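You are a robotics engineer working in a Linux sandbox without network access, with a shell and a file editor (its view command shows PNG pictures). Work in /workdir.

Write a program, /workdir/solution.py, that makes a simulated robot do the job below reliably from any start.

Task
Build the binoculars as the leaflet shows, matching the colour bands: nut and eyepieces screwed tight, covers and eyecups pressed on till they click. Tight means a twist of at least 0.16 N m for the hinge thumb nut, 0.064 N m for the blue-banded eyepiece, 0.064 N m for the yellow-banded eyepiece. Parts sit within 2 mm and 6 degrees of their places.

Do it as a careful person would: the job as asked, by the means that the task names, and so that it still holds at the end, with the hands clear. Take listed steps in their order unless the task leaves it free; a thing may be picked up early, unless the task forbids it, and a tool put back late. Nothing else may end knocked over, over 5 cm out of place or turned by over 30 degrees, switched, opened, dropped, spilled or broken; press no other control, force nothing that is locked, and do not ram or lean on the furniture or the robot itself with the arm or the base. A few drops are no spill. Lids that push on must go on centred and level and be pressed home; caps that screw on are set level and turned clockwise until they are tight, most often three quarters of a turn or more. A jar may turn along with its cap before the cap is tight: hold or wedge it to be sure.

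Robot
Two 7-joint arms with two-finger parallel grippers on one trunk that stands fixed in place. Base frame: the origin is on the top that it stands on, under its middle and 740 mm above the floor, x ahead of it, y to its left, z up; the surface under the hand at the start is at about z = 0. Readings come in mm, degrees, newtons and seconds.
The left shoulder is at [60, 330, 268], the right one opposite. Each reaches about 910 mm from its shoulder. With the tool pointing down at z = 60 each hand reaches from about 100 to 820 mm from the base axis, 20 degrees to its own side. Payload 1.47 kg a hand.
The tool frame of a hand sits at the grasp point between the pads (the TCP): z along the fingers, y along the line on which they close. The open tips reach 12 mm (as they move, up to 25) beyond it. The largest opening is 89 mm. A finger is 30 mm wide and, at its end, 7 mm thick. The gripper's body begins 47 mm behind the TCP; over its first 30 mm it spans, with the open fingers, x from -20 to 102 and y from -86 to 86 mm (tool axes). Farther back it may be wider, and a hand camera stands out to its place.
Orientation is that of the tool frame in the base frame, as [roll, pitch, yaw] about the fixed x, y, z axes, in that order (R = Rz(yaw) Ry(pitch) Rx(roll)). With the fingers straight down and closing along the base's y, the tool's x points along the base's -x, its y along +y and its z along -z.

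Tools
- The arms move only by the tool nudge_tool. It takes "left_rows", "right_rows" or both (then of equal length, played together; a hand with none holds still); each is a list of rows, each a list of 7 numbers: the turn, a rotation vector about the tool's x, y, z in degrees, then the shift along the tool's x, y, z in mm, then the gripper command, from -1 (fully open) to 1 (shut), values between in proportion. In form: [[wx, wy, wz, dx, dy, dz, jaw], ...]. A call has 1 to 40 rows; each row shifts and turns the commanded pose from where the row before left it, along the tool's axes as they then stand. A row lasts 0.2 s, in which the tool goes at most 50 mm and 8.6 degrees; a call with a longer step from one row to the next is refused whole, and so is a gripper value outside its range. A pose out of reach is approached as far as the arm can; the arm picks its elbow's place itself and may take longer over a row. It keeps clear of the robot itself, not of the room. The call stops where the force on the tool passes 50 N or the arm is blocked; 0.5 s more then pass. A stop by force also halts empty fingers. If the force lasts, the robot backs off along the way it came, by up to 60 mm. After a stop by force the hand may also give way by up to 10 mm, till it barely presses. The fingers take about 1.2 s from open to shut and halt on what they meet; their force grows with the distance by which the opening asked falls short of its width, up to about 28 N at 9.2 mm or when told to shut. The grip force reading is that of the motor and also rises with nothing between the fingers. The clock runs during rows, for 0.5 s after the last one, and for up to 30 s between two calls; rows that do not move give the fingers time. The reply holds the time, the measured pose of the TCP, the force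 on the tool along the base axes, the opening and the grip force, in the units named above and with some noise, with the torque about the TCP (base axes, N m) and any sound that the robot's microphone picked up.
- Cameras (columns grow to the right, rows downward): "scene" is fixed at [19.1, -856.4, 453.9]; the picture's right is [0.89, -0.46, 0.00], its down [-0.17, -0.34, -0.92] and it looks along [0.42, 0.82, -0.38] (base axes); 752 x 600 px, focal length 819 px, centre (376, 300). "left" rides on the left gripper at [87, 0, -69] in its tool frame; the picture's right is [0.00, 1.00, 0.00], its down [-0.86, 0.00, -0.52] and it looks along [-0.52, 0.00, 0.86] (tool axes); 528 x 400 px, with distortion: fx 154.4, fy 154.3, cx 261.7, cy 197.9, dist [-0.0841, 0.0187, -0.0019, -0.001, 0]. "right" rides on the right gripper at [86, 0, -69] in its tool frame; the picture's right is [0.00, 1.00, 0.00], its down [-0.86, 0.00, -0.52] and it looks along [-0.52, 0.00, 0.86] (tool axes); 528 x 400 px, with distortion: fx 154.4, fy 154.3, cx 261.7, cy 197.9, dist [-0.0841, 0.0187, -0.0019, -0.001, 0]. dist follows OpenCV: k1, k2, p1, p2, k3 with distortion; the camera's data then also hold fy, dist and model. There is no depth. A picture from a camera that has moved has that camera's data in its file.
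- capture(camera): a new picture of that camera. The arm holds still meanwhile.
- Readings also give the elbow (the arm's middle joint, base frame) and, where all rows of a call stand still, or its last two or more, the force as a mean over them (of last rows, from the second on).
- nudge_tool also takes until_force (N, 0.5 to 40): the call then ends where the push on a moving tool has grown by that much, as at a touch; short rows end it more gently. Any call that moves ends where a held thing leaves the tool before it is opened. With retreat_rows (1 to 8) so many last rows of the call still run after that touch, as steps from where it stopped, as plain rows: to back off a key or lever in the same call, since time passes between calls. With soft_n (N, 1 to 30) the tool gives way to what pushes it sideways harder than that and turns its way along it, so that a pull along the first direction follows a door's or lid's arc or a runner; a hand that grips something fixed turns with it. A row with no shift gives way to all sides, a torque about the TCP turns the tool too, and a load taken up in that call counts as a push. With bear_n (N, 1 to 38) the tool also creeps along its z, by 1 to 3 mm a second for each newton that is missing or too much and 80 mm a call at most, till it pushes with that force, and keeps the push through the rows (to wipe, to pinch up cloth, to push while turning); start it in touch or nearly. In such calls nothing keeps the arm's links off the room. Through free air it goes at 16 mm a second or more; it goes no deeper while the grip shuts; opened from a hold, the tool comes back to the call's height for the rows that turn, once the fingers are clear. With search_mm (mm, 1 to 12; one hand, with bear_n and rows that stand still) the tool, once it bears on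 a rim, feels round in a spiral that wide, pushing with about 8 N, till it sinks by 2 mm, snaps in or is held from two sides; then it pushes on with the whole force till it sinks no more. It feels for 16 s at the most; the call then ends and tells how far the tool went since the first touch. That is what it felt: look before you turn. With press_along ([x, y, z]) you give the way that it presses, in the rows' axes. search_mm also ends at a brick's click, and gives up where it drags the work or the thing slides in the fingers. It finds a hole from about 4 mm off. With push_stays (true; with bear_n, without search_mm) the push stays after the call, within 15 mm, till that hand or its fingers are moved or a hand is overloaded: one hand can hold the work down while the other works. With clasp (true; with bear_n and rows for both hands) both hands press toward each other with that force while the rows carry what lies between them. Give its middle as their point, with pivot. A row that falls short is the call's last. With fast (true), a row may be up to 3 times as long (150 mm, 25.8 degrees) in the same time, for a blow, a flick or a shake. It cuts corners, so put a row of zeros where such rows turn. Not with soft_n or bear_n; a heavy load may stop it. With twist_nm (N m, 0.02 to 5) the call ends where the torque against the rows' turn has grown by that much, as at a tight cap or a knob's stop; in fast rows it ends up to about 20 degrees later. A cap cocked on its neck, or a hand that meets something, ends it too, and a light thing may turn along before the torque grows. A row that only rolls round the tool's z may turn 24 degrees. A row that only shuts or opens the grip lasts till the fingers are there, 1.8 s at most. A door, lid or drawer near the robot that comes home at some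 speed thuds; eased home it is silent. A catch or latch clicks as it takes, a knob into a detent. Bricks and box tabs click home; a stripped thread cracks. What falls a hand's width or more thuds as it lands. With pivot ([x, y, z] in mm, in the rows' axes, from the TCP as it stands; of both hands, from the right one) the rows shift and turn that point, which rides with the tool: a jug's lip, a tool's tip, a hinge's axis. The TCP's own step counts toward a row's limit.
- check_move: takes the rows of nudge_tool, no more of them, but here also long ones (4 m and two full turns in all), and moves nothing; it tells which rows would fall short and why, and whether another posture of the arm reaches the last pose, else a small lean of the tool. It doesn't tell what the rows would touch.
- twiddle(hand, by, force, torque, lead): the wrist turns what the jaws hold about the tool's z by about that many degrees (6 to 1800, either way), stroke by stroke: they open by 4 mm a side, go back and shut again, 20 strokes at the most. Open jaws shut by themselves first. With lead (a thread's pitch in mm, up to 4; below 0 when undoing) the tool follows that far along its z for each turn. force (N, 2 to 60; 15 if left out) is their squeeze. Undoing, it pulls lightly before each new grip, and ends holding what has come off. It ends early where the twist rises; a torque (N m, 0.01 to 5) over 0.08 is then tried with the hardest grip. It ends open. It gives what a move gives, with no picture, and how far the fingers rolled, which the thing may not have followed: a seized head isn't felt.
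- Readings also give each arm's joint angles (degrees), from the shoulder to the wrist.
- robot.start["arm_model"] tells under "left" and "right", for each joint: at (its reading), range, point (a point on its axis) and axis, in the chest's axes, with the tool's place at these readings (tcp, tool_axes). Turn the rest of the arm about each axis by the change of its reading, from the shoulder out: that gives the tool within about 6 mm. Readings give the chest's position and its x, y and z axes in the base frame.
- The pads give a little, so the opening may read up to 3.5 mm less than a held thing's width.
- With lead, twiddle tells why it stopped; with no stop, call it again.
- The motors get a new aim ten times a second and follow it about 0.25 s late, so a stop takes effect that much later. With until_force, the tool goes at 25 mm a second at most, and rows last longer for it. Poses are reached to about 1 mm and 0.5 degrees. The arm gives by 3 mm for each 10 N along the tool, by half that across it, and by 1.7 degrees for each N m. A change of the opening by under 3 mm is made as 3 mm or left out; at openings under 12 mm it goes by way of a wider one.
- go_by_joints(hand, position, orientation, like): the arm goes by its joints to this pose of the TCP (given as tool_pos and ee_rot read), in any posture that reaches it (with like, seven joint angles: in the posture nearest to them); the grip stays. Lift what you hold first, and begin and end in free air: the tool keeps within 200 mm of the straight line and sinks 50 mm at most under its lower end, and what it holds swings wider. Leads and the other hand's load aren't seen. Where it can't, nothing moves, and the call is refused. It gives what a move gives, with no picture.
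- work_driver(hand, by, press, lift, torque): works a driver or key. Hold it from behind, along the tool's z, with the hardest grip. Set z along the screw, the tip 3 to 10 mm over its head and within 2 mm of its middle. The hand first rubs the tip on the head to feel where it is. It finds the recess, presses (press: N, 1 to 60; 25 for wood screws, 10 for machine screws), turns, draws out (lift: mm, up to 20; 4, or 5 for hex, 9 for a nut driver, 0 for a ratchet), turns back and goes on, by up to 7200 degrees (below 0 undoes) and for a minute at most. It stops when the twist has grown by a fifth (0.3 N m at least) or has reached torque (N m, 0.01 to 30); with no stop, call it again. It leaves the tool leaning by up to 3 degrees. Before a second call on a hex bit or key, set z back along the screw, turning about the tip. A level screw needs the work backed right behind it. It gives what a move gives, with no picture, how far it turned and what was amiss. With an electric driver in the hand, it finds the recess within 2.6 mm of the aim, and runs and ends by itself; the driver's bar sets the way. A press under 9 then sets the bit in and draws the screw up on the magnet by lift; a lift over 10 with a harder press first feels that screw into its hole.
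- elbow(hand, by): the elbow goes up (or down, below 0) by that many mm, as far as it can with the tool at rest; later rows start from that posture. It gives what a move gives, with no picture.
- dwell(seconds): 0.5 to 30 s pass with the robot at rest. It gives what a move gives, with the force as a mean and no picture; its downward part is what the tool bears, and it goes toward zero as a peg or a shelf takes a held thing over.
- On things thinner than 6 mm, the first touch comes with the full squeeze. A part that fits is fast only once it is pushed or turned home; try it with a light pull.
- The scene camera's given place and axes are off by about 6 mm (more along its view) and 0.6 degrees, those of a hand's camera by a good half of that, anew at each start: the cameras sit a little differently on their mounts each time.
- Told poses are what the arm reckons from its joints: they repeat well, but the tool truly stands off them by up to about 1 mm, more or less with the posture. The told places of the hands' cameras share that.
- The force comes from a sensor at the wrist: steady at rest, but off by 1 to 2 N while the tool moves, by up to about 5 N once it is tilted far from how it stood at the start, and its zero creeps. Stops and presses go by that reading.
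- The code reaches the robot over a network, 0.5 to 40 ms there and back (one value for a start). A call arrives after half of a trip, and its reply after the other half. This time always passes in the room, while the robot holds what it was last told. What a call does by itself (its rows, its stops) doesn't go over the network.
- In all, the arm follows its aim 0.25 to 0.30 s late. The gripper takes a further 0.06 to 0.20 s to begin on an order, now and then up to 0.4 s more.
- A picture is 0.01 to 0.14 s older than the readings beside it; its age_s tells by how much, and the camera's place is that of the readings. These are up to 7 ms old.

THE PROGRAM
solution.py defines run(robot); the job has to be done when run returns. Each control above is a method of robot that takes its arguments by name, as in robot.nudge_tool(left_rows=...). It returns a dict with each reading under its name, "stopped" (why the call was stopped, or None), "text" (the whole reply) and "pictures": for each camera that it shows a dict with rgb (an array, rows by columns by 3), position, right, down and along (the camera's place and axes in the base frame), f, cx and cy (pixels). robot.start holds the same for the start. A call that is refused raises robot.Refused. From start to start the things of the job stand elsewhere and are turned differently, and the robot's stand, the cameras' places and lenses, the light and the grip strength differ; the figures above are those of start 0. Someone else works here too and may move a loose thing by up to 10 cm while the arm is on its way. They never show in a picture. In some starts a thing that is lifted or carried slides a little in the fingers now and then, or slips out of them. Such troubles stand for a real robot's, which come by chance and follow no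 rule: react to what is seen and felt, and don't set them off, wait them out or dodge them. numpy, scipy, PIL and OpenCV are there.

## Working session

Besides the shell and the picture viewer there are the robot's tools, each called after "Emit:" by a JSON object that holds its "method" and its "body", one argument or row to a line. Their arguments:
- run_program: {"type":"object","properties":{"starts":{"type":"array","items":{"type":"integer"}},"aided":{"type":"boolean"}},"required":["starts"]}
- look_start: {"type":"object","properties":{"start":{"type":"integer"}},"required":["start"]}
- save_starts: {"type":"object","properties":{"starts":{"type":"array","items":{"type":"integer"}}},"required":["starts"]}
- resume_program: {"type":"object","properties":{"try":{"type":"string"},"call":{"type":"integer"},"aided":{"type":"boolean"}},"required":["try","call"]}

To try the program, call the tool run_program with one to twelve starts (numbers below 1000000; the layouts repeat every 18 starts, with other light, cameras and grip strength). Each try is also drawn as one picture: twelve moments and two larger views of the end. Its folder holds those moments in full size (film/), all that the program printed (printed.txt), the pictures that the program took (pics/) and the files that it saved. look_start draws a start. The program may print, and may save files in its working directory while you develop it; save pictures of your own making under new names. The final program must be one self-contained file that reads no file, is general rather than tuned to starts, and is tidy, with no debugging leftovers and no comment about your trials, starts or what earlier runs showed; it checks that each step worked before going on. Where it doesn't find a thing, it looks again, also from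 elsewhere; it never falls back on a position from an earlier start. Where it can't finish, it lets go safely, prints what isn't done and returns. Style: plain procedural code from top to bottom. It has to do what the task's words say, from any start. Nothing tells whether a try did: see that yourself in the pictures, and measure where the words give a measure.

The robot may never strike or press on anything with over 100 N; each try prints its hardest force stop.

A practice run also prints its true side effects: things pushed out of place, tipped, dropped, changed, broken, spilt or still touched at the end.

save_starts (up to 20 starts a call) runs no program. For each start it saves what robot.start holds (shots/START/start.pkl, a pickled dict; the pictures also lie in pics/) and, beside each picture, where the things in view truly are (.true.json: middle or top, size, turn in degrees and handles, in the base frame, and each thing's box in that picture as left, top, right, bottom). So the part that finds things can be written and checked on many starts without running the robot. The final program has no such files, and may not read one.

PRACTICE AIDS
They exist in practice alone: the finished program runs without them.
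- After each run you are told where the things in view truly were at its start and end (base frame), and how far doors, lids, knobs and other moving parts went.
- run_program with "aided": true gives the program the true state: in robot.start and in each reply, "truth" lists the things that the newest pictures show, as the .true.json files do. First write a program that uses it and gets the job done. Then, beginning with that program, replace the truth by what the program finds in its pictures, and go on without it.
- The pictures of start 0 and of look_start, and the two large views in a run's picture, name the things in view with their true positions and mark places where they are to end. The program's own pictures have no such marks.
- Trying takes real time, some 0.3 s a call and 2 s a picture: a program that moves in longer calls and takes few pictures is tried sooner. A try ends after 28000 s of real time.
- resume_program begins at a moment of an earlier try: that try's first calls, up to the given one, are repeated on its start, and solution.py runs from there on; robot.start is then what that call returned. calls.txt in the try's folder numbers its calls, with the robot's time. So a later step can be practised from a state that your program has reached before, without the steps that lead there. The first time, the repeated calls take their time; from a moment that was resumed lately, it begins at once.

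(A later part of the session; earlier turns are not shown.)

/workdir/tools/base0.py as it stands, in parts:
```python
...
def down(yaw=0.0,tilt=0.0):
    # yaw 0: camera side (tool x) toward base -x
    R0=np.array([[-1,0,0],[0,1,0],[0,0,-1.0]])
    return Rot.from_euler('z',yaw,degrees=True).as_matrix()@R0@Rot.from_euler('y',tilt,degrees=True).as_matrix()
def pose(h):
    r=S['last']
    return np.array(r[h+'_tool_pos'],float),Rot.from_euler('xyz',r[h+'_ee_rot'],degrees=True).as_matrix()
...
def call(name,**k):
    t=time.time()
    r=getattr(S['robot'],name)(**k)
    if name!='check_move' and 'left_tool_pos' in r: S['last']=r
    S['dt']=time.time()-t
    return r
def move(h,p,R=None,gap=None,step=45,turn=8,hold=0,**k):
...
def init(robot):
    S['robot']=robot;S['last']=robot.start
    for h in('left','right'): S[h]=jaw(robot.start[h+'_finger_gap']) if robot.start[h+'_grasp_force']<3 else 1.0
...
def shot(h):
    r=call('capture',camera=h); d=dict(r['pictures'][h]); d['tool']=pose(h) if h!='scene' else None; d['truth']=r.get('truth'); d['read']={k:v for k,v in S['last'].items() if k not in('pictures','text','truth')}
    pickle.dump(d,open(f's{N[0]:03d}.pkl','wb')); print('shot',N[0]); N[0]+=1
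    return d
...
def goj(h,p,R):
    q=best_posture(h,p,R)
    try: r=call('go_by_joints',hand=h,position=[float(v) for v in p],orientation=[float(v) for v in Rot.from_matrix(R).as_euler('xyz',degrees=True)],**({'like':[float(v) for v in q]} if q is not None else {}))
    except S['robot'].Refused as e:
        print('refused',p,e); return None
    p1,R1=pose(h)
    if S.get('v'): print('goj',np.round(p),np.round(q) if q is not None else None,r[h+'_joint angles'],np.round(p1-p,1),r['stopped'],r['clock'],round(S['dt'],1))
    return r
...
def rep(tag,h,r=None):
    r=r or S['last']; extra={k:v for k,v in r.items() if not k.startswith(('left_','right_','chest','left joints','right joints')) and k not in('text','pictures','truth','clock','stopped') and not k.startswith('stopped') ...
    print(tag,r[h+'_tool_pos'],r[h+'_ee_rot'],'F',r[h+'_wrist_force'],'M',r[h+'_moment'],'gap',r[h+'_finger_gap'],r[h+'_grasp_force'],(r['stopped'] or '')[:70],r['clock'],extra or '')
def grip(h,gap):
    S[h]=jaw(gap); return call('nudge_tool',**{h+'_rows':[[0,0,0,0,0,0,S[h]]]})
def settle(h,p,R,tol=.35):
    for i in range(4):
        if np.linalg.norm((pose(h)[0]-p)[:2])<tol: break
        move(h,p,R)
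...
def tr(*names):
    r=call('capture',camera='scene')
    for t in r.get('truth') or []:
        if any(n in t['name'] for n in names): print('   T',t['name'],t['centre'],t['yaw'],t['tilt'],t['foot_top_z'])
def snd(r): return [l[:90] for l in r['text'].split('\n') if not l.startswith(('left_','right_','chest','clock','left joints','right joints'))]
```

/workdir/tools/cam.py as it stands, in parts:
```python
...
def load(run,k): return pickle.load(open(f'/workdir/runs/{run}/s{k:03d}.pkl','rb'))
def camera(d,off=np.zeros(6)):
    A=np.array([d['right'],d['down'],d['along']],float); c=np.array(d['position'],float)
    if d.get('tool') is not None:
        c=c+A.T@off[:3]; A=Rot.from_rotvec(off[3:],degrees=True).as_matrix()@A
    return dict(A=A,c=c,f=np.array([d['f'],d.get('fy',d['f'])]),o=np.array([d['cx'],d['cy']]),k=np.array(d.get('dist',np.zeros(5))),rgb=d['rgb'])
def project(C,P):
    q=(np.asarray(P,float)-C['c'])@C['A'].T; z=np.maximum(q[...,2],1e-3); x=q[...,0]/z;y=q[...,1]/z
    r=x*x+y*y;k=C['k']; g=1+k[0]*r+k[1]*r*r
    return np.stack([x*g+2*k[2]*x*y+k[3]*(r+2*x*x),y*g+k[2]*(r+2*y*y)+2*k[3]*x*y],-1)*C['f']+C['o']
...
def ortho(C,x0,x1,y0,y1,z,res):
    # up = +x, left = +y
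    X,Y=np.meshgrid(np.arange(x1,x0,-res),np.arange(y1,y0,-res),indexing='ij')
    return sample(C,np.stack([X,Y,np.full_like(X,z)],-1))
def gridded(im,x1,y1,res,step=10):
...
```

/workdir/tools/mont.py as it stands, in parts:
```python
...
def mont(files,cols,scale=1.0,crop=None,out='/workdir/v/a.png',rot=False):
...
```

Emit:
{"method": "resume_program", "body": {
  "try": "runs/011_start1",
  "call": 208,
  "aided": true
}}

```text
start 1: the program ran to its end; ended at 391 s after 43 calls; force stops 0; side effects: none; picture: runs/013_start1/film.png
truly, at the start (base frame, mm): hinge collar middle [411.0, 106.0, 7.0], turned -173.0 degrees; red hinge ring middle [243.0, -137.0, 5.0], turned -106.0 degrees; mounted prism middle [230.0, 337.0, 10.0], turned 45.0 degrees; bare prism middle [339.0, 224.0, 10.0], turned 158.0 degrees; dioptre ring middle [451.0, 231.0, 5.0], turned 139.0 degrees; mounted prism middle [169.0, 34.0, 10.0], turned -142.0 degrees; bare prism middle [488.0, -193.0, 10.0], turned -122.0 degrees; dioptre ring middle [182.0, -310.0, 5.0], turned 130.0 degrees; hinge thumb nut middle [297.0, -174.0, 7.0], turned 153.0 degrees; blue-banded prism cover middle [449.0, 393.0, 29.0], turned 72.0 degrees; blue-banded eyepiece middle [232.0, 123.0, 12.0], turned 79.0 degrees; rubber eyecup middle [405.0, -119.0, 9.0], turned -32.0 degrees; yellow-banded prism cover middle [365.0, -356.0, 29.0], turned 43.0 degrees; yellow-banded eyepiece middle [174.0, -132.0, 12.0], turned -62.0 degrees; rubber eyecup middle [397.0, -37.0, 9.0], turned 160.0 degrees; binocular body middle [316.0, 0.0, 57.0], turned -90.0 degrees
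truly, at the end (base frame, mm): hinge collar middle [316.0, 1.0, 79.0], turned -176.0 degrees; red hinge ring middle [316.0, 1.0, 91.0], turned -109.0 degrees; mounted prism middle [315.0, -35.0, 73.0], turned 0.0 degrees; bare prism middle [325.0, 46.0, 93.0], turned 90.0 degrees; dioptre ring middle [451.0, 231.0, 5.0], turned 139.0 degrees; mounted prism middle [315.0, 37.0, 73.0], turned 180.0 degrees; bare prism middle [325.0, -46.0, 93.0], turned -90.0 degrees; dioptre ring middle [182.0, -310.0, 5.0], turned 130.0 degrees; hinge thumb nut middle [316.0, 1.0, 103.0], turned 150.0 degrees; blue-banded prism cover middle [441.0, 426.0, 30.0], turned 10.0 degrees; blue-banded eyepiece middle [232.0, 123.0, 12.0], turned 79.0 degrees; rubber eyecup middle [405.0, -119.0, 9.0], turned -32.0 degrees; yellow-banded prism cover middle [365.0, -356.0, 29.0], turned 43.0 degrees; yellow-banded eyepiece middle [174.0, -132.0, 12.0], turned -62.0 degrees; rubber eyecup middle [397.0, -37.0, 9.0], turned 160.0 degrees; binocular body middle [316.0, 1.0, 57.0], turned -90.0 degrees
shot 0
shot 1
shot 2
shot 3
shot 4
shot 5
shot 6
shot 7
shot 8
shot 9
refused [200, 600, 300] it found no way there; nothing moved
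shot 10
shot 11
shot 12
shot 13
shot 14
shot 15
shot 16
shot 17
shot 18
shot 19
```

```bash
cd /workdir; python3 -c "
import sys; sys.path.insert(0,'tools')
from cam import *; from mont import mont
mont([load('013_start1',k)['rgb'] for k in range(20)],5,1.3,crop=(115,0,405,240))
for k in range(20):
    d=load('013_start1',k); print(k,[(t['name'][:22],t['centre'],t['yaw']) for t in d['truth'] if 'cover' in t['name']])
"
```

```text
0 [('blue-banded prism cove', [449.0, 393.0, 29.0], 72.0), ('yellow-banded prism co', [365.0, -356.0, 29.0], 43.0)]
1 [('blue-banded prism cove', [449.0, 393.0, 29.0], 72.0), ('yellow-banded prism co', [365.0, -356.0, 29.0], 43.0)]
2 [('blue-banded prism cove', [449.0, 393.0, 29.0], 72.0), ('yellow-banded prism co', [365.0, -356.0, 29.0], 43.0)]
3 [('blue-banded prism cove', [462.0, 422.0, 30.0], 51.0), ('yellow-banded prism co', [365.0, -356.0, 29.0], 43.0)]
4 [('blue-banded prism cove', [441.0, 426.0, 30.0], 10.0), ('yellow-banded prism co', [365.0, -356.0, 29.0], 43.0)]
5 [('blue-banded prism cove', [441.0, 426.0, 30.0], 10.0), ('yellow-banded prism co', [365.0, -356.0, 29.0], 43.0)]
6 [('blue-banded prism cove', [441.0, 426.0, 30.0], 10.0), ('yellow-banded prism co', [365.0, -356.0, 29.0], 43.0)]
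7 [('blue-banded prism cove', [441.0, 426.0, 30.0], 10.0), ('yellow-banded prism co', [365.0, -356.0, 29.0], 43.0)]
8 [('blue-banded prism cove', [441.0, 426.0, 30.0], 10.0), ('yellow-banded prism co', [365.0, -356.0, 29.0], 43.0)]
9 [('yellow-banded prism co', [365.0, -356.0, 29.0], 43.0)]
10 [('yellow-banded prism co', [365.0, -356.0, 29.0], 43.0)]
11 [('yellow-banded prism co', [365.0, -356.0, 29.0], 43.0)]
12 [('yellow-banded prism co', [365.0, -356.0, 29.0], 43.0)]
13 [('yellow-banded prism co', [365.0, -356.0, 29.0], 43.0)]
14 [('yellow-banded prism co', [365.0, -356.0, 29.0], 43.0)]
15 [('yellow-banded prism co', [365.0, -356.0, 29.0], 43.0)]
16 [('yellow-banded prism co', [365.0, -356.0, 29.0], 43.0)]
17 [('yellow-banded prism co', [365.0, -356.0, 29.0], 43.0)]
18 [('yellow-banded prism co', [365.0, -356.0, 29.0], 43.0)]
19 [('yellow-banded prism co', [365.0, -356.0, 29.0], 43.0)]
```

View /workdir/v/a.png

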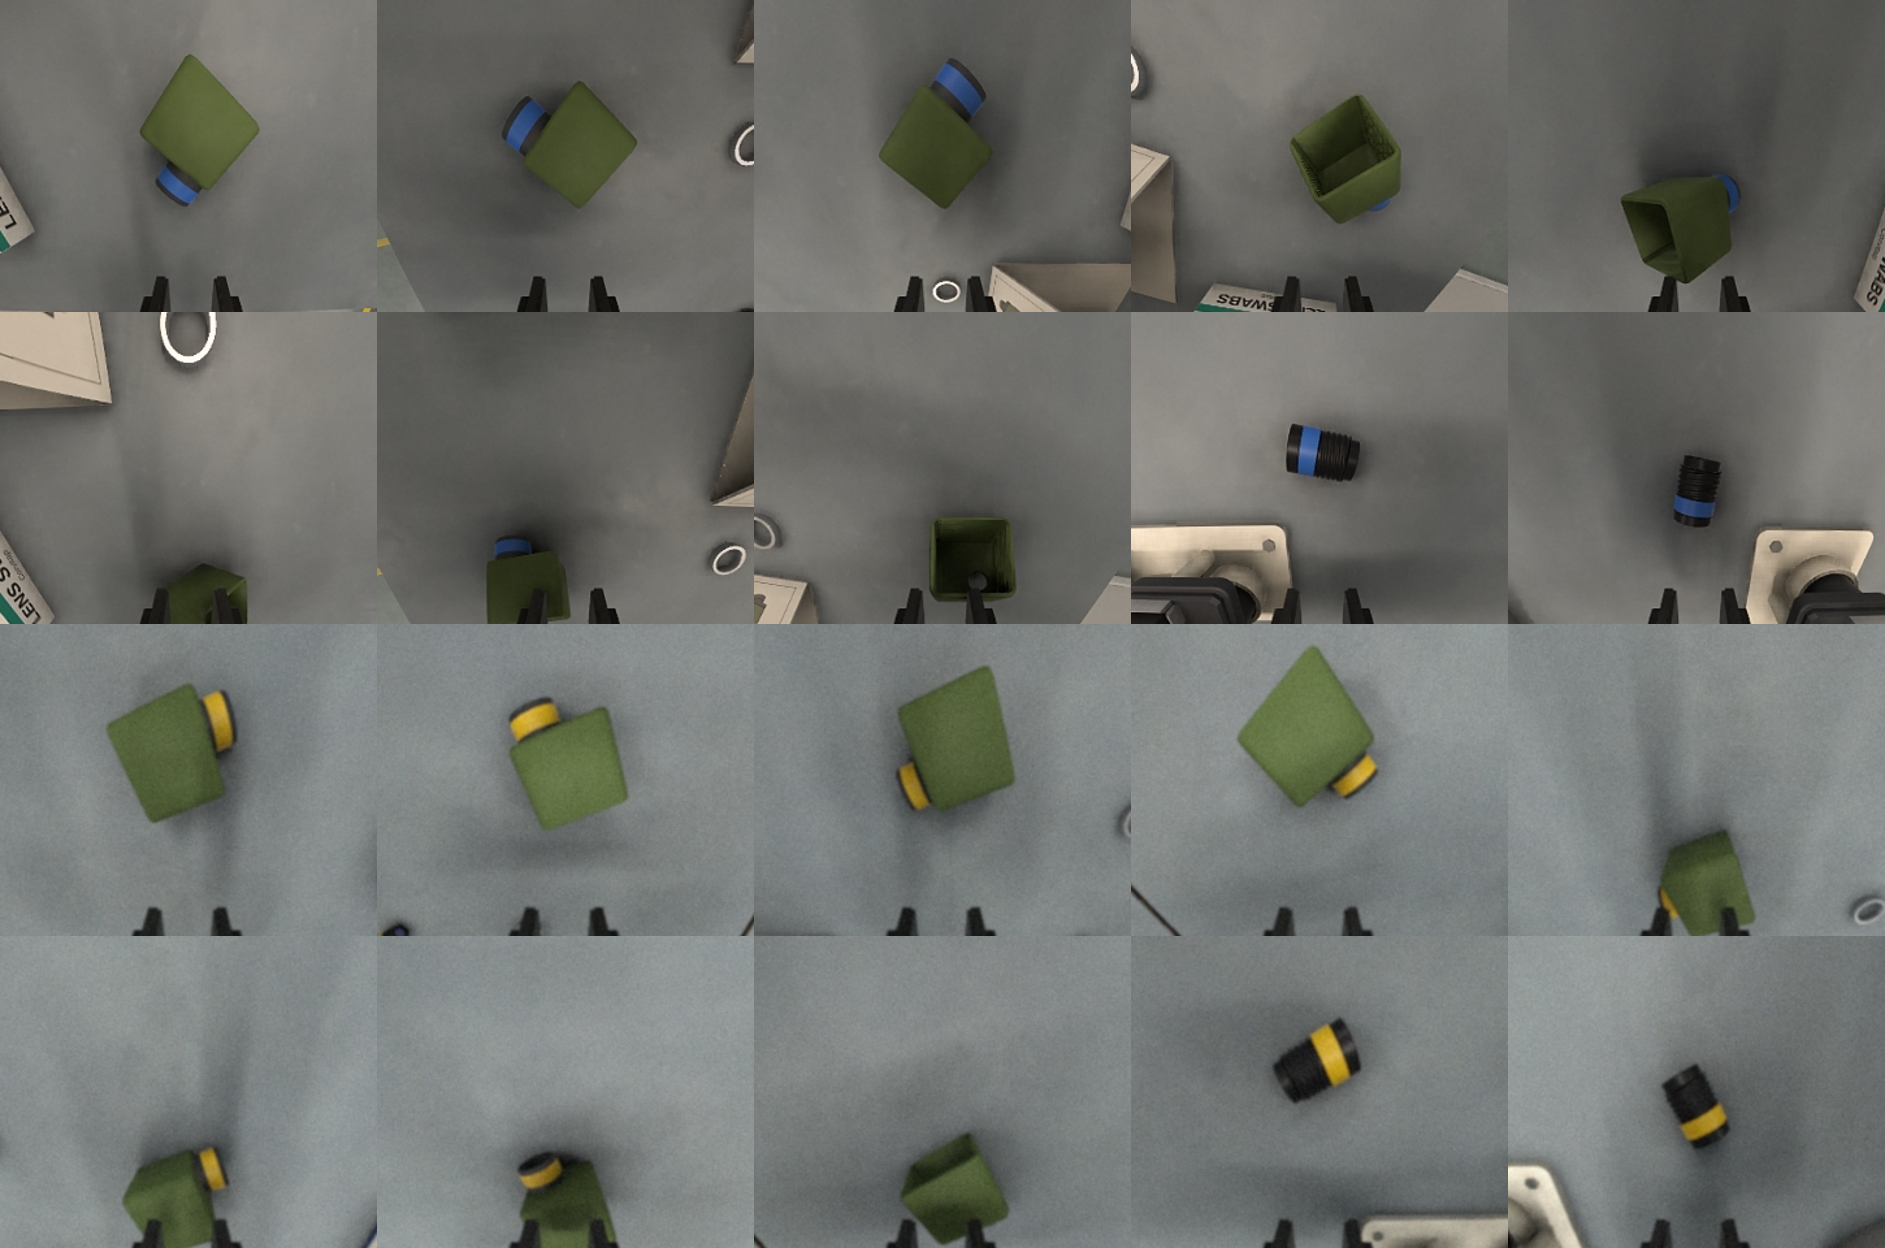

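```bash
cd /workdir
cat > tools/geo1.py <<'EOF'
import sys; sys.path.insert(0,'/workdir/tools')
from cam import *; from mont import mont
from scipy.optimize import least_squares
from scipy.ndimage import gaussian_filter1d as G
np.set_printoptions(precision=2,suppress=True,linewidth=160)
OFF={'L':np.array([0.27,2.55,-7.74,0,.05,-.14]),'R':np.array([2.37,-.67,7.89,.18,.08,-.23])}
def ring(c,r,z,n=32):
    a=np.arange(n)*2*np.pi/n; return np.c_[c[0]+r*np.cos(a),c[1]+r*np.sin(a),np.full(n,z)]
def cyl(c,r,z0,z1): return np.vstack([ring(c,r,z0),ring(c,r,z1)])
def rbox(a,b,r,z):
    t=np.radians(np.linspace(0,90,5)); return np.vstack([np.c_[sx*(a-r+r*np.cos(t)),sy*(b-r+r*np.sin(t)),np.full(5,z)] for sx in(1,-1) for sy in(1,-1)])
def lying(P,x,y,yaw,h):
    d=np.array([np.cos(np.radians(yaw)),np.sin(np.radians(yaw)),0]); up=np.array([0,0,1.])
    return P@np.array([np.cross(d,up),-up,d])+[x,y,h]
def samples(C,pieces):
    N=[((P-C['c'])@C['A'].T) for P in pieces]; N=[(q[:,:2]/q[:,2:]*154).astype(np.float32) for q in N]
    H=[cv2.convexHull(q,returnPoints=False)[:,0] for q in N]; out=[]
    for k,(q,h) in enumerate(zip(N,H)):
        j=np.roll(h,-1); L=np.linalg.norm(q[j]-q[h],axis=1); s=np.r_[0,np.cumsum(L)]
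        for u in np.arange(0,s[-1],2.):
            e=np.searchsorted(s,u,'right')-1; t=(u-s[e])/L[e]; p=q[h[e]]*(1-t)+q[j[e]]*t
            if all(cv2.pointPolygonTest(N[m][H[m]],tuple(map(float,p)),True)<-1.5 for m in range(len(N)) if m!=k): out.append((k,h[e],j[e],t))
    return out
def pts(pieces,S,dt=0): return np.array([pieces[k][i]*(1-t-dt)+pieces[k][j]*(t+dt) for k,i,j,t in S])
def hits(C,P,P2,reach):
    uv=project(C,P); t=project(C,P2)-uv; n=np.c_[t[:,1],-t[:,0]]/np.linalg.norm(t,axis=1)[:,None]
    s=np.arange(-reach-2,reach+2.01,.1); q=uv[:,None]+s[None,:,None]*n[:,None]
    g=cv2.remap(C['rgb'].astype(np.float32),q[...,0].astype(np.float32),q[...,1].astype(np.float32),cv2.INTER_CUBIC)
    d=np.linalg.norm(G(g,7,axis=1,order=1)[:,20:-20]*10,axis=2); k=d.argmax(1); ok=(d.max(1)>5)&(k>0)&(k<d.shape[1]-1)&(uv[:,1]<205)
    return uv+s[20:-20][k][:,None]*n,n,ok
def fit(model,x,views,reaches,prior=lambda x:[]):
    for reach in reaches:
        obs=[]
        for i,C in views:
            pc=model(x,i); S=samples(C,pc); obs.append((i,C,S,hits(C,pts(pc,S),pts(pc,S,.01),reach)))
        f=lambda x:np.concatenate([((project(C,pts(model(x,i),S))-uv)*n).sum(1)[ok] for i,C,S,(uv,n,ok) in obs]+[prior(x)])
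        r=least_squares(f,x,loss='soft_l1',f_scale=.3,max_nfev=15); x=r.x
    ims=[]
    for i,C,S,(uv,n,ok) in obs:
        im=cv2.resize(C['rgb'],None,fx=3,fy=3,interpolation=cv2.INTER_CUBIC); q=project(C,pts(model(x,i),S))
        for a,o in zip(q,ok): cv2.circle(im,tuple(np.round(a*3+1).astype(int)),1,(0,255,0) if o else (255,0,0),-1)
        c=(q.mean(0)*3).astype(int); ims.append(im[max(c[1]-220,0):c[1]+220,c[0]-220:c[0]+220])
    print(x,np.median(abs(r.fun))); return x,ims
if __name__=='__main__':
    def cover(x,i):
        a,b,h,r,nx,ny,rn,top,rt=x[6:]; s=(-1,1)[i]
        P=[np.vstack([rbox(a,b,r,0),rbox(a,b,r,h-rt),rbox(a-rt,b-rt,r-rt*.5,h)]),cyl((nx,s*ny),rn,h,top)]
        return [lying(p-[0,0,35.5],*x[3*i:3*i+3],29) for p in P]
    V=[(0,camera(load('013_start1',k),OFF['L'])) for k in(0,1,2)]+[(1,camera(load('013_start1',k),OFF['R'])) for k in(10,11,12,13,15,16,17)]
    x0=np.array([449,393,52,365,-356,21,29.5,29,55,4,-11,11,15,71,2.])
    x,ims=fit(cover,x0,V,(12,8,5,3,2,2),lambda x:.05*(x-x0)[6:])
    def eye(x,i):
        r0,r1,r2,z1,z2,L=x[6:]
        return [lying(p-[0,0,18],*x[3*i:3*i+3],12) for p in [cyl((0,0),r0,0,z1),cyl((0,0),r1,z1,z2),cyl((0,0),r2,z2,L)]]
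    V=[(0,camera(load('013_start1',k),OFF['L'])) for k in(8,9)]+[(1,camera(load('013_start1',k),OFF['R'])) for k in(18,19)]
    x0=np.array([232,123,-100,174,-132,118,10,11,12,4,20,36.])
    x,ims2=fit(eye,x0,V,(8,5,3,2,2),lambda x:.05*(x-x0)[6:])
    mont(ims[:8]+ims2,4)
EOF
python3 tools/geo1.py
```

```text
[ 450.01  393.93   50.28  364.03 -356.33   20.87   30.43   27.21   51.27    1.93  -11.05   10.49   15.85   67.26    3.03] 0.33764211182169884
[ 232.53  123.86 -100.76  173.12 -133.14  117.36   10.37   11.21   11.87    9.17   19.87   35.67] 0.3210812775454774
```

View /workdir/v/a.png

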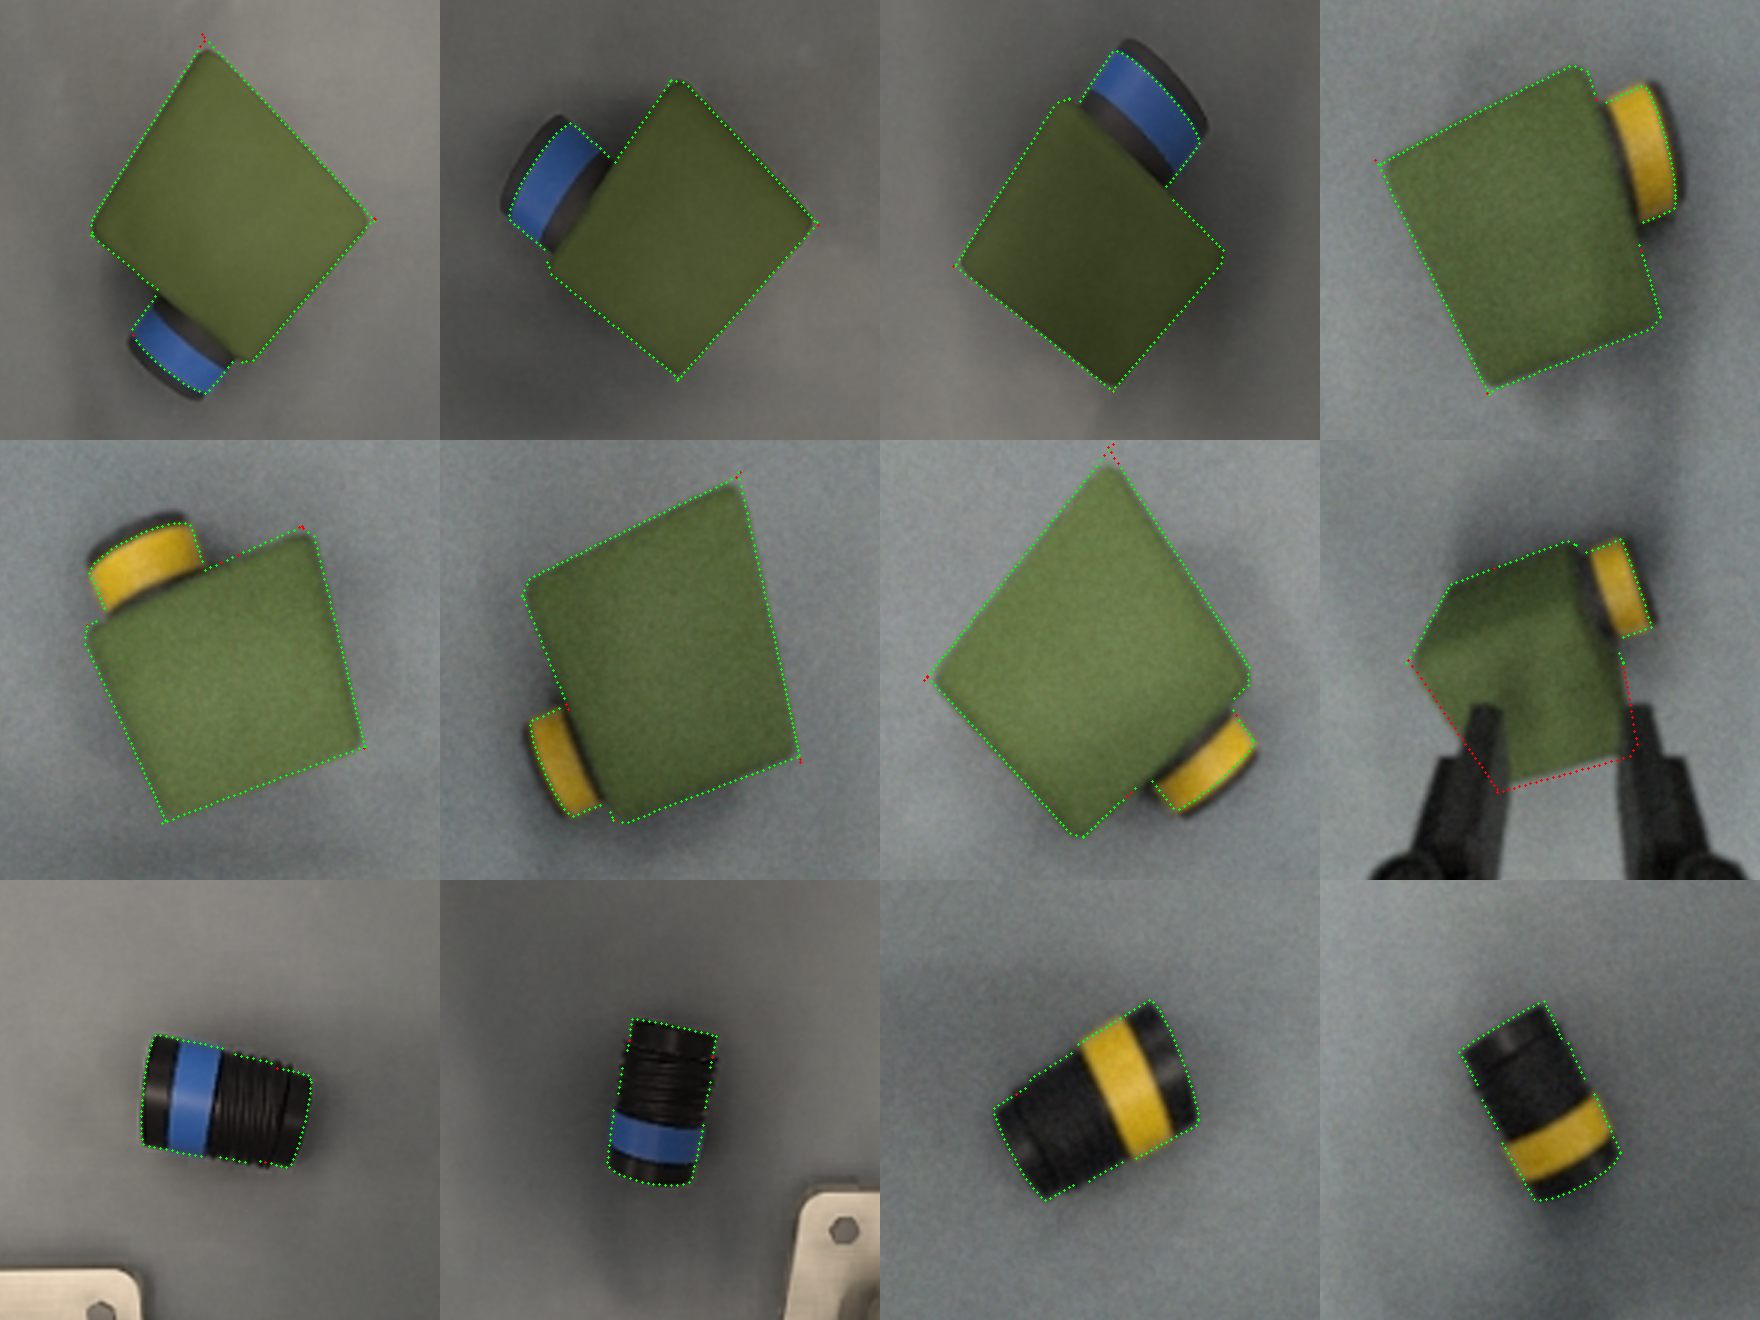

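```bash
cd /workdir
cat > e1.py <<'EOF'
def U(a): return np.array([np.cos(np.radians(a)),np.sin(np.radians(a)),0])
Z=np.array([0,0,1.])
def hi(h):
    p,R=pose(h)
    if p[2]<220: move(h,[p[0],p[1],220])
def standup(h,c,head,w,along,z,stage,az,t=25):
    R=down(head+180,-t); p=np.array([*c,0])+along*U(head)+z*Z
    hi(h); goj(h,p+Z*(220-z),R); grip(h,w+20)
    move(h,p+Z*50,R); settle(h,p+Z*50,R); move(h,p,R,step=10); grip(h,0); rep('gripped',h); shot(h)
    move(h,p+Z*(220-z),R); R2=down(az+180,90-t)
    goj(h,[*stage,220],R2); shot(h); tr('cover','eyepiece')
    move(h,[*stage,60],R2); r=move(h,[*stage,10],R2,step=3,until_force=3); rep('down',h); shot(h); 
    grip(h,w+20); move(h,pose(h)[0]+Z*100,R2); tr('cover','eyepiece')
def run(robot):
    init(robot)
    move('left',pose('left')[0]+[0,0,120]); grip('left',89); grip('right',89)
    standup('left',(450,394),50.3,59,-2.5,38,(520,380),0)
    standup('right',(364,-356.3),20.9,59,-2.5,38,(520,-380),0)
    for h,s in(('left',1),('right',-1)):
        hi(h)
        for yaw in(180,90*s):
            R=down(yaw); goj(h,np.array([529,380*s,290])-R@[87,0,-69.],R); move(h,pose(h)[0]-Z*90); shot(h); hi(h)
    tr('cover')
EOF
cat tools/base0.py tools/ik.py e1.py > solution.py
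```

```text
(no output)
```

Emit:
{"method": "resume_program", "body": {
  "try": "runs/011_start1",
  "call": 208,
  "aided": true
}}

```text
start 1: the program ran to its end; ended at 382 s after 58 calls; force stops 0; side effects: none; picture: runs/014_start1/film.png
truly, at the start (base frame, mm): hinge collar middle [411.0, 106.0, 7.0], turned -173.0 degrees; red hinge ring middle [243.0, -137.0, 5.0], turned -106.0 degrees; mounted prism middle [230.0, 337.0, 10.0], turned 45.0 degrees; bare prism middle [339.0, 224.0, 10.0], turned 158.0 degrees; dioptre ring middle [451.0, 231.0, 5.0], turned 139.0 degrees; mounted prism middle [169.0, 34.0, 10.0], turned -142.0 degrees; bare prism middle [488.0, -193.0, 10.0], turned -122.0 degrees; dioptre ring middle [182.0, -310.0, 5.0], turned 130.0 degrees; hinge thumb nut middle [297.0, -174.0, 7.0], turned 153.0 degrees; blue-banded prism cover middle [449.0, 393.0, 29.0], turned 72.0 degrees; blue-banded eyepiece middle [232.0, 123.0, 12.0], turned 79.0 degrees; rubber eyecup middle [405.0, -119.0, 9.0], turned -32.0 degrees; yellow-banded prism cover middle [365.0, -356.0, 29.0], turned 43.0 degrees; yellow-banded eyepiece middle [174.0, -132.0, 12.0], turned -62.0 degrees; rubber eyecup middle [397.0, -37.0, 9.0], turned 160.0 degrees; binocular body middle [316.0, 0.0, 57.0], turned -90.0 degrees
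truly, at the end (base frame, mm): hinge collar middle [316.0, 1.0, 79.0], turned -176.0 degrees; red hinge ring middle [316.0, 1.0, 91.0], turned -109.0 degrees; mounted prism middle [315.0, -35.0, 73.0], turned 0.0 degrees; bare prism middle [325.0, 46.0, 93.0], turned 90.0 degrees; dioptre ring middle [451.0, 231.0, 5.0], turned 139.0 degrees; mounted prism middle [315.0, 37.0, 73.0], turned 180.0 degrees; bare prism middle [325.0, -46.0, 93.0], turned -90.0 degrees; dioptre ring middle [182.0, -310.0, 5.0], turned 130.0 degrees; hinge thumb nut middle [316.0, 1.0, 103.0], turned 150.0 degrees; blue-banded prism cover middle [531.0, 380.0, 36.0], turned 180.0 degrees; blue-banded eyepiece middle [232.0, 123.0, 12.0], turned 79.0 degrees; rubber eyecup middle [405.0, -119.0, 9.0], turned -32.0 degrees; yellow-banded prism cover middle [530.0, -380.0, 36.0], turned -180.0 degrees; yellow-banded eyepiece middle [174.0, -132.0, 12.0], turned -62.0 degrees; rubber eyecup middle [397.0, -37.0, 9.0], turned 160.0 degrees; rework bin middle [660.0, -430.0, 38.0], turned -90.0 degrees
gripped [448.3, 392.0, 38.9] [-179.9, 24.9, 50.5] F [0.1, 0.2, 0.5] M [0.01, -0.08, 0.02] gap 58.7 27.8  324.9 
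shot 0
shot 1
   T blue-banded prism cover [530.0, 379.0, 222.0] 180.0 0 [186.0, 257.0]
   T blue-banded eyepiece [232.0, 123.0, 12.0] 79.0 90 [0.0, 24.0]
   T yellow-banded prism cover [365.0, -356.0, 29.0] 43.0 90 [0.0, 58.0]
down [521.1, 380.1, 33.7] [-179.9, -65.2, -0.2] F [0.1, -0.1, 0.9] M [0.02, 0.09, -0.01] gap 58.7 27.5 stopped in row 11 (left hand): the force on the tool changed by as muc 334.6 
shot 2
   T blue-banded prism cover [531.0, 380.0, 36.0] 180.0 0 [0.0, 71.0]
   T blue-banded eyepiece [232.0, 123.0, 12.0] 79.0 90 [0.0, 24.0]
   T yellow-banded prism cover [365.0, -356.0, 29.0] 43.0 90 [0.0, 58.0]
gripped [361.1, -357.9, 38.2] [-180.0, 25.2, 20.7] F [1.2, 0.6, 0.2] M [-0.1, 0.18, 0.0] gap 59.3 27.5  349.3 
shot 3
refused [520, -380, 220] it found no way there; nothing moved
shot 4
   T blue-banded prism cover [531.0, 380.0, 36.0] 180.0 0 [0.0, 71.0]
   T blue-banded eyepiece [232.0, 123.0, 12.0] 79.0 90 [0.0, 24.0]
   T yellow-banded prism cover [365.0, -355.0, 211.0] -168.0 90 [182.0, 240.0]
   T yellow-banded eyepiece [174.0, -132.0, 12.0] -62.0 90 [0.0, 24.0]
down [519.6, -379.3, 31.2] [-179.3, -65.0, -0.4] F [-2.6, -1.3, -1.1] M [0.08, -0.32, 0.23] gap 59.3 27.0 stopped in row 12 (right hand): the force on the tool changed by as mu 357.7 
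shot 5
   T blue-banded prism cover [531.0, 380.0, 36.0] 180.0 0 [0.0, 71.0]
   T yellow-banded prism cover [530.0, -380.0, 36.0] -180.0 0 [0.0, 71.0]
   T yellow-banded eyepiece [174.0, -132.0, 12.0] -62.0 90 [0.0, 24.0]
shot 6
shot 7
shot 8
shot 9
   T blue-banded prism cover [531.0, 380.0, 36.0] 180.0 0 [0.0, 71.0]
   T yellow-banded prism cover [530.0, -380.0, 36.0] -180.0 0 [0.0, 71.0]
```

```bash
cd /workdir; tail -2 runs/014_start1/calls.txt; cat > tools/geo2.py <<'EOF'
from geo1 import *
def cover(x,i):
    a,b,h,r,nx,ny,rn,top,rt=x[6:]; s=(-1,1)[i]
    P=[np.vstack([rbox(a,b,r,0),rbox(a,b,r,h-rt),rbox(a-rt,b-rt,r-rt*.5,h)]),cyl((nx,s*ny),rn,h,top)]
    R=Rot.from_euler('z',x[3*i+2],degrees=True).as_matrix()
    return [p@R.T+[x[3*i],x[3*i+1],0] for p in P]
V=[(0,camera(load('014_start1',k),OFF['L'])) for k in(6,7)]+[(1,camera(load('014_start1',k),OFF['R'])) for k in(8,9)]
x0=np.array([531,380,90,530,-380,90,29.5,29,53,4,-11,10.5,15.5,71,2.])
x,ims=fit(cover,x0,V,(5,3,2,2),lambda x:np.array([5,5,5,.05,.05,.05,.05,5,.05])*(x-x0)[6:])
ims+=[gridded(ortho(C,490,570,380*(1-2*i)-40,380*(1-2*i)+40,71,.18),570,380*(1-2*i)+40,.18) for i,C in V]
ims+=[load('014_start1',k)['rgb'] for k in(0,2,3,5)]
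mont(ims,4)
EOF
cd tools; python3 geo2.py
```

```text
264 381.7 s nudge_tool
265 381.7 s capture
[ 531.85  380.12   89.49  528.37 -379.14   89.91   29.48   29.69   53.      7.8    -8.2    10.28   15.28   71.      6.63] 0.38702035549268393
```

View /workdir/v/a.png

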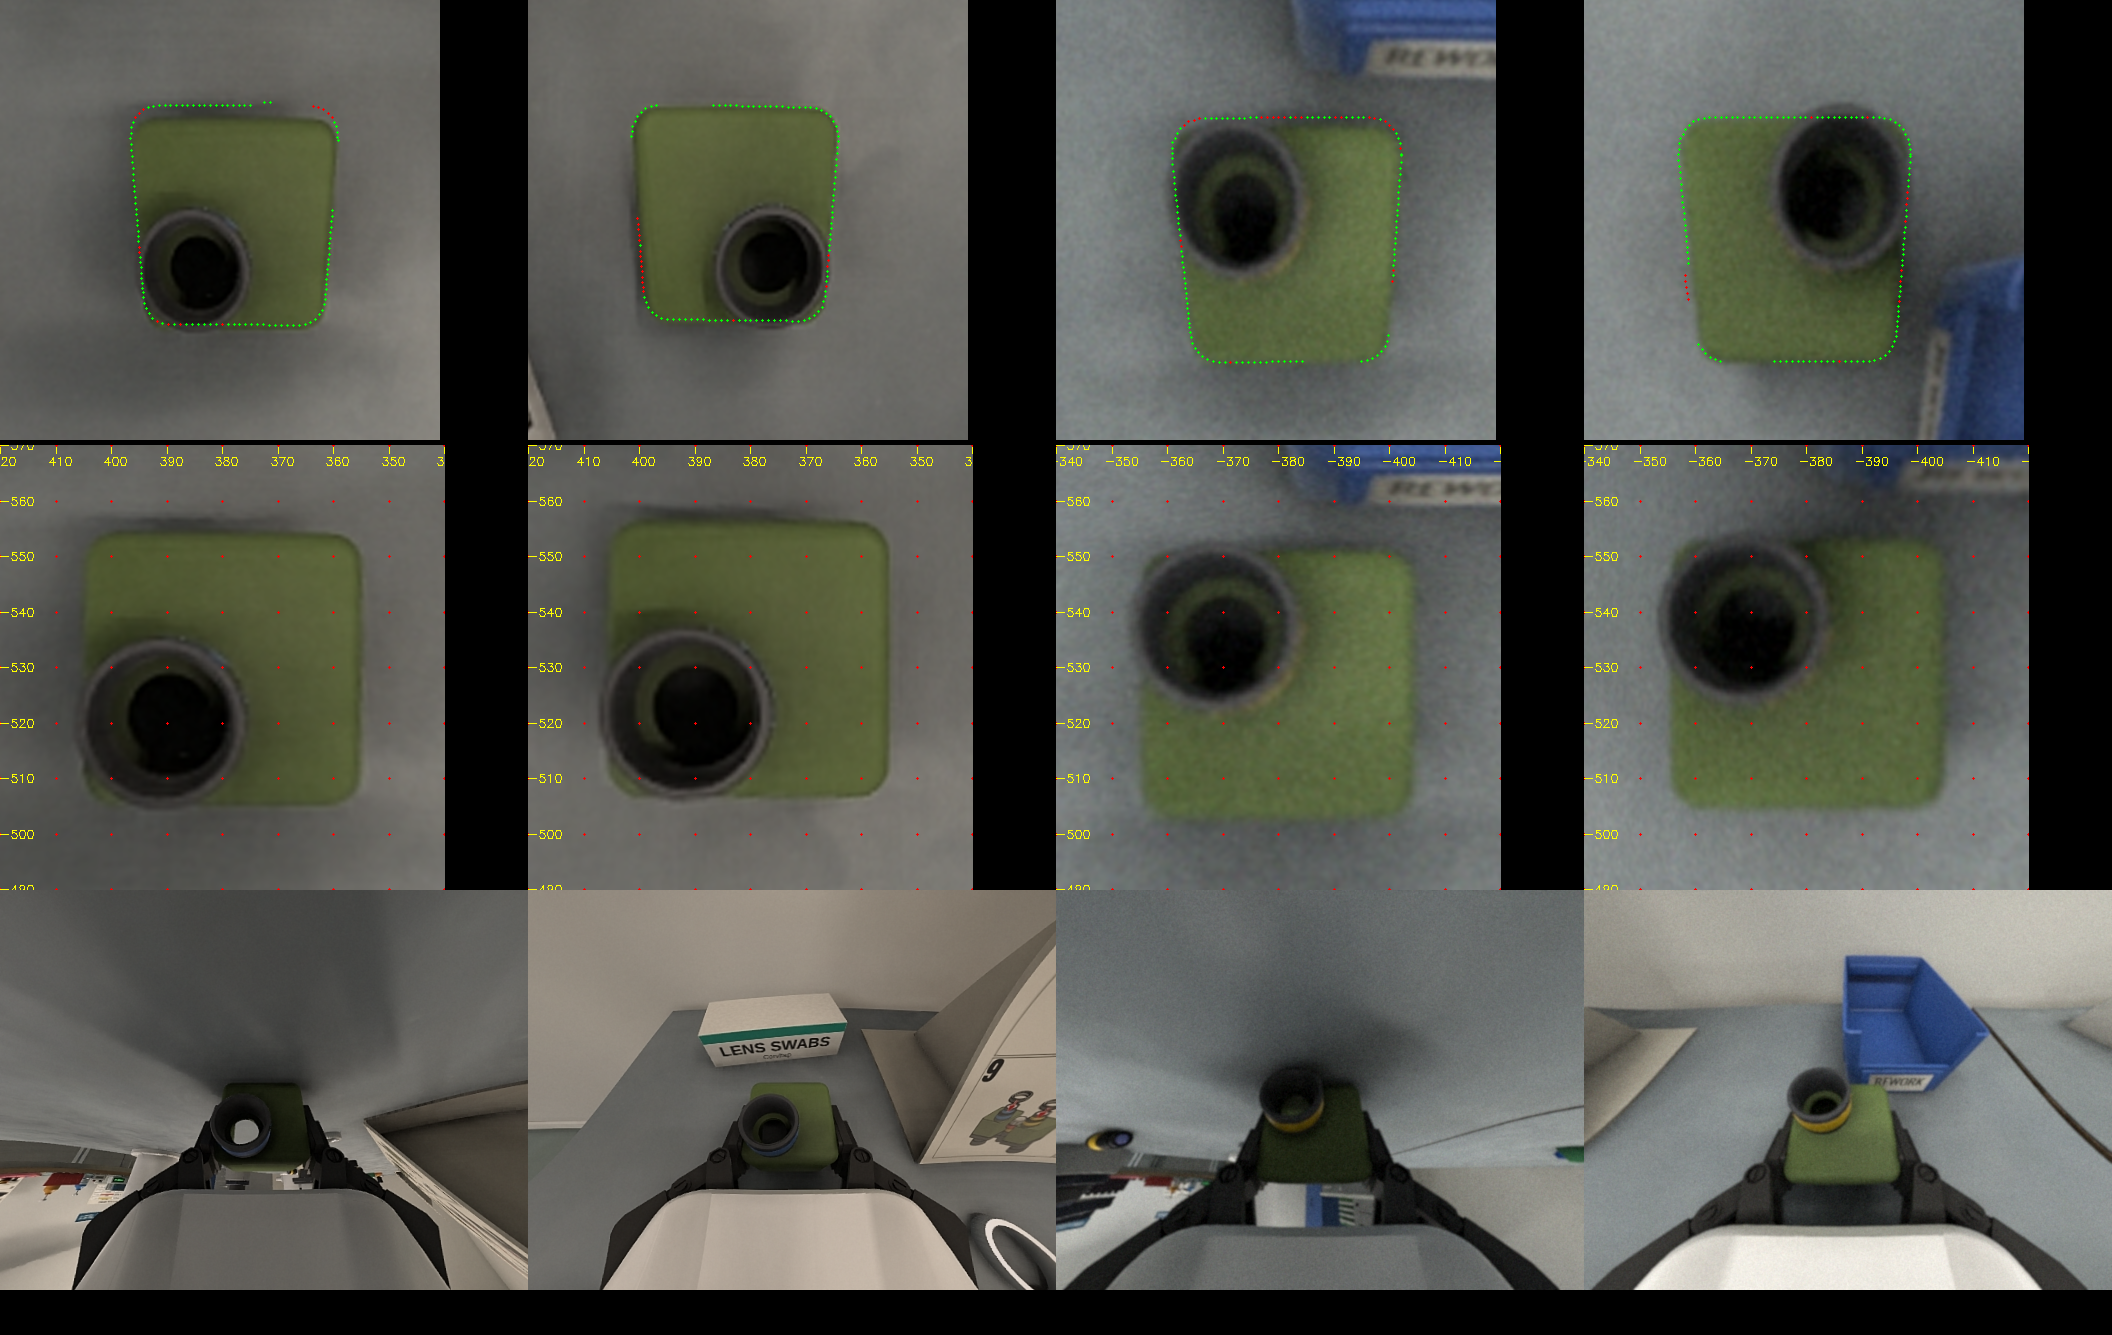

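```bash
cd /workdir; python3 -c "
import sys; sys.path.insert(0,'tools')
from cam import *
np.set_printoptions(precision=2,suppress=True,linewidth=160)
for run,ks in (('014_start1',(6,7,8,9)),('005_start1',(0,2,3,4,5,7)),('013_start1',(0,1,2))):
  for k in ks:
    d=load(run,k); p,R=d['tool']; print(run,k,R.T@(np.array(d['position'])-p),d.get('age_s'),R.T@np.array(d['along']))
"
cat > e1.py <<'EOF'
def U(a): return np.array([np.cos(np.radians(a)),np.sin(np.radians(a)),0])
Z=np.array([0,0,1.])
def hi(h):
    p,R=pose(h)
    if p[2]<220: move(h,[p[0],p[1],220])
def run(robot):
    init(robot); 
    for h,s,c,B in(('left',1,(531.5,380.2),(317.0,.75)),('right',-1,(529,-379.3),(314.9,-.83))):
        grip(h,89)
        for yaw in(180,90,0,270):
            R=down(yaw*s); p=np.array([*c,200])-R@[87,0,-69.]; goj(h,p+Z*90,R); move(h,p); shot(h); call('dwell',seconds=1); shot(h); hi(h)
        R=down(180 if s>0 else 0); goj(h,[*c,220],R); grip(h,80); move(h,[*c,90],R); settle(h,np.array([*c,90]),R); move(h,[*c,42],R,step=10); grip(h,0); rep('gripped',h)
        move(h,[*c,240],R); R=down(90); p=np.array([B[0],B[1]+46*s,0]); goj(h,p+Z*240,R) or move(h,p+Z*240,R); move(h,p+Z*160,R); settle(h,p+Z*160,R); shot(h); tr('cover','body')
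        for i in range(3):
            r=move(h,[*p[:2],pose(h)[0][2]-60],R,step=2,until_force=(4,8,12)[i]); rep('down',h); print(snd(r)); tr('cover','body')
        shot(h); grip(h,80); hi(h); move(h,pose(h)[0]+Z*60); goj(h,[330,350*s,280],down(90*s)); tr('cover','body')
EOF
cat tools/base0.py tools/ik.py e1.py > solution.py
```

```text
014_start1 6 [ 87.3   -0.42 -68.  ] 0.1 [-0.52 -0.    0.86]
014_start1 7 [ 86.2   -0.96 -68.6 ] 0.1 [-0.52  0.    0.86]
014_start1 8 [ 86.18   0.33 -69.35] 0.088 [-0.52  0.    0.86]
014_start1 9 [ 86.2   -0.03 -69.9 ] 0.087 [-0.52 -0.    0.86]
005_start1 0 [ 85.62   0.56 -68.45] 0.1 [-0.52 -0.    0.86]
005_start1 2 [ 85.9    0.46 -68.4 ] 0.107 [-0.52 -0.    0.86]
005_start1 3 [ 86.22  -0.94 -68.26] 0.12 [-0.52 -0.    0.86]
005_start1 4 [ 86.06  -0.88 -68.2 ] 0.112 [-0.52  0.    0.86]
005_start1 5 [ 87.54  -0.42 -68.39] 0.119 [-0.52  0.    0.86]
005_start1 7 [ 87.14   1.05 -68.3 ] 0.094 [-0.52 -0.    0.86]
013_start1 0 [ 85.94  -0.56 -68.3 ] 0.091 [-0.52 -0.    0.86]
013_start1 1 [ 87.4   -0.45 -68.7 ] 0.12 [-0.52 -0.    0.86]
013_start1 2 [ 87.14   0.86 -68.5 ] 0.091 [-0.52 -0.    0.86]
```

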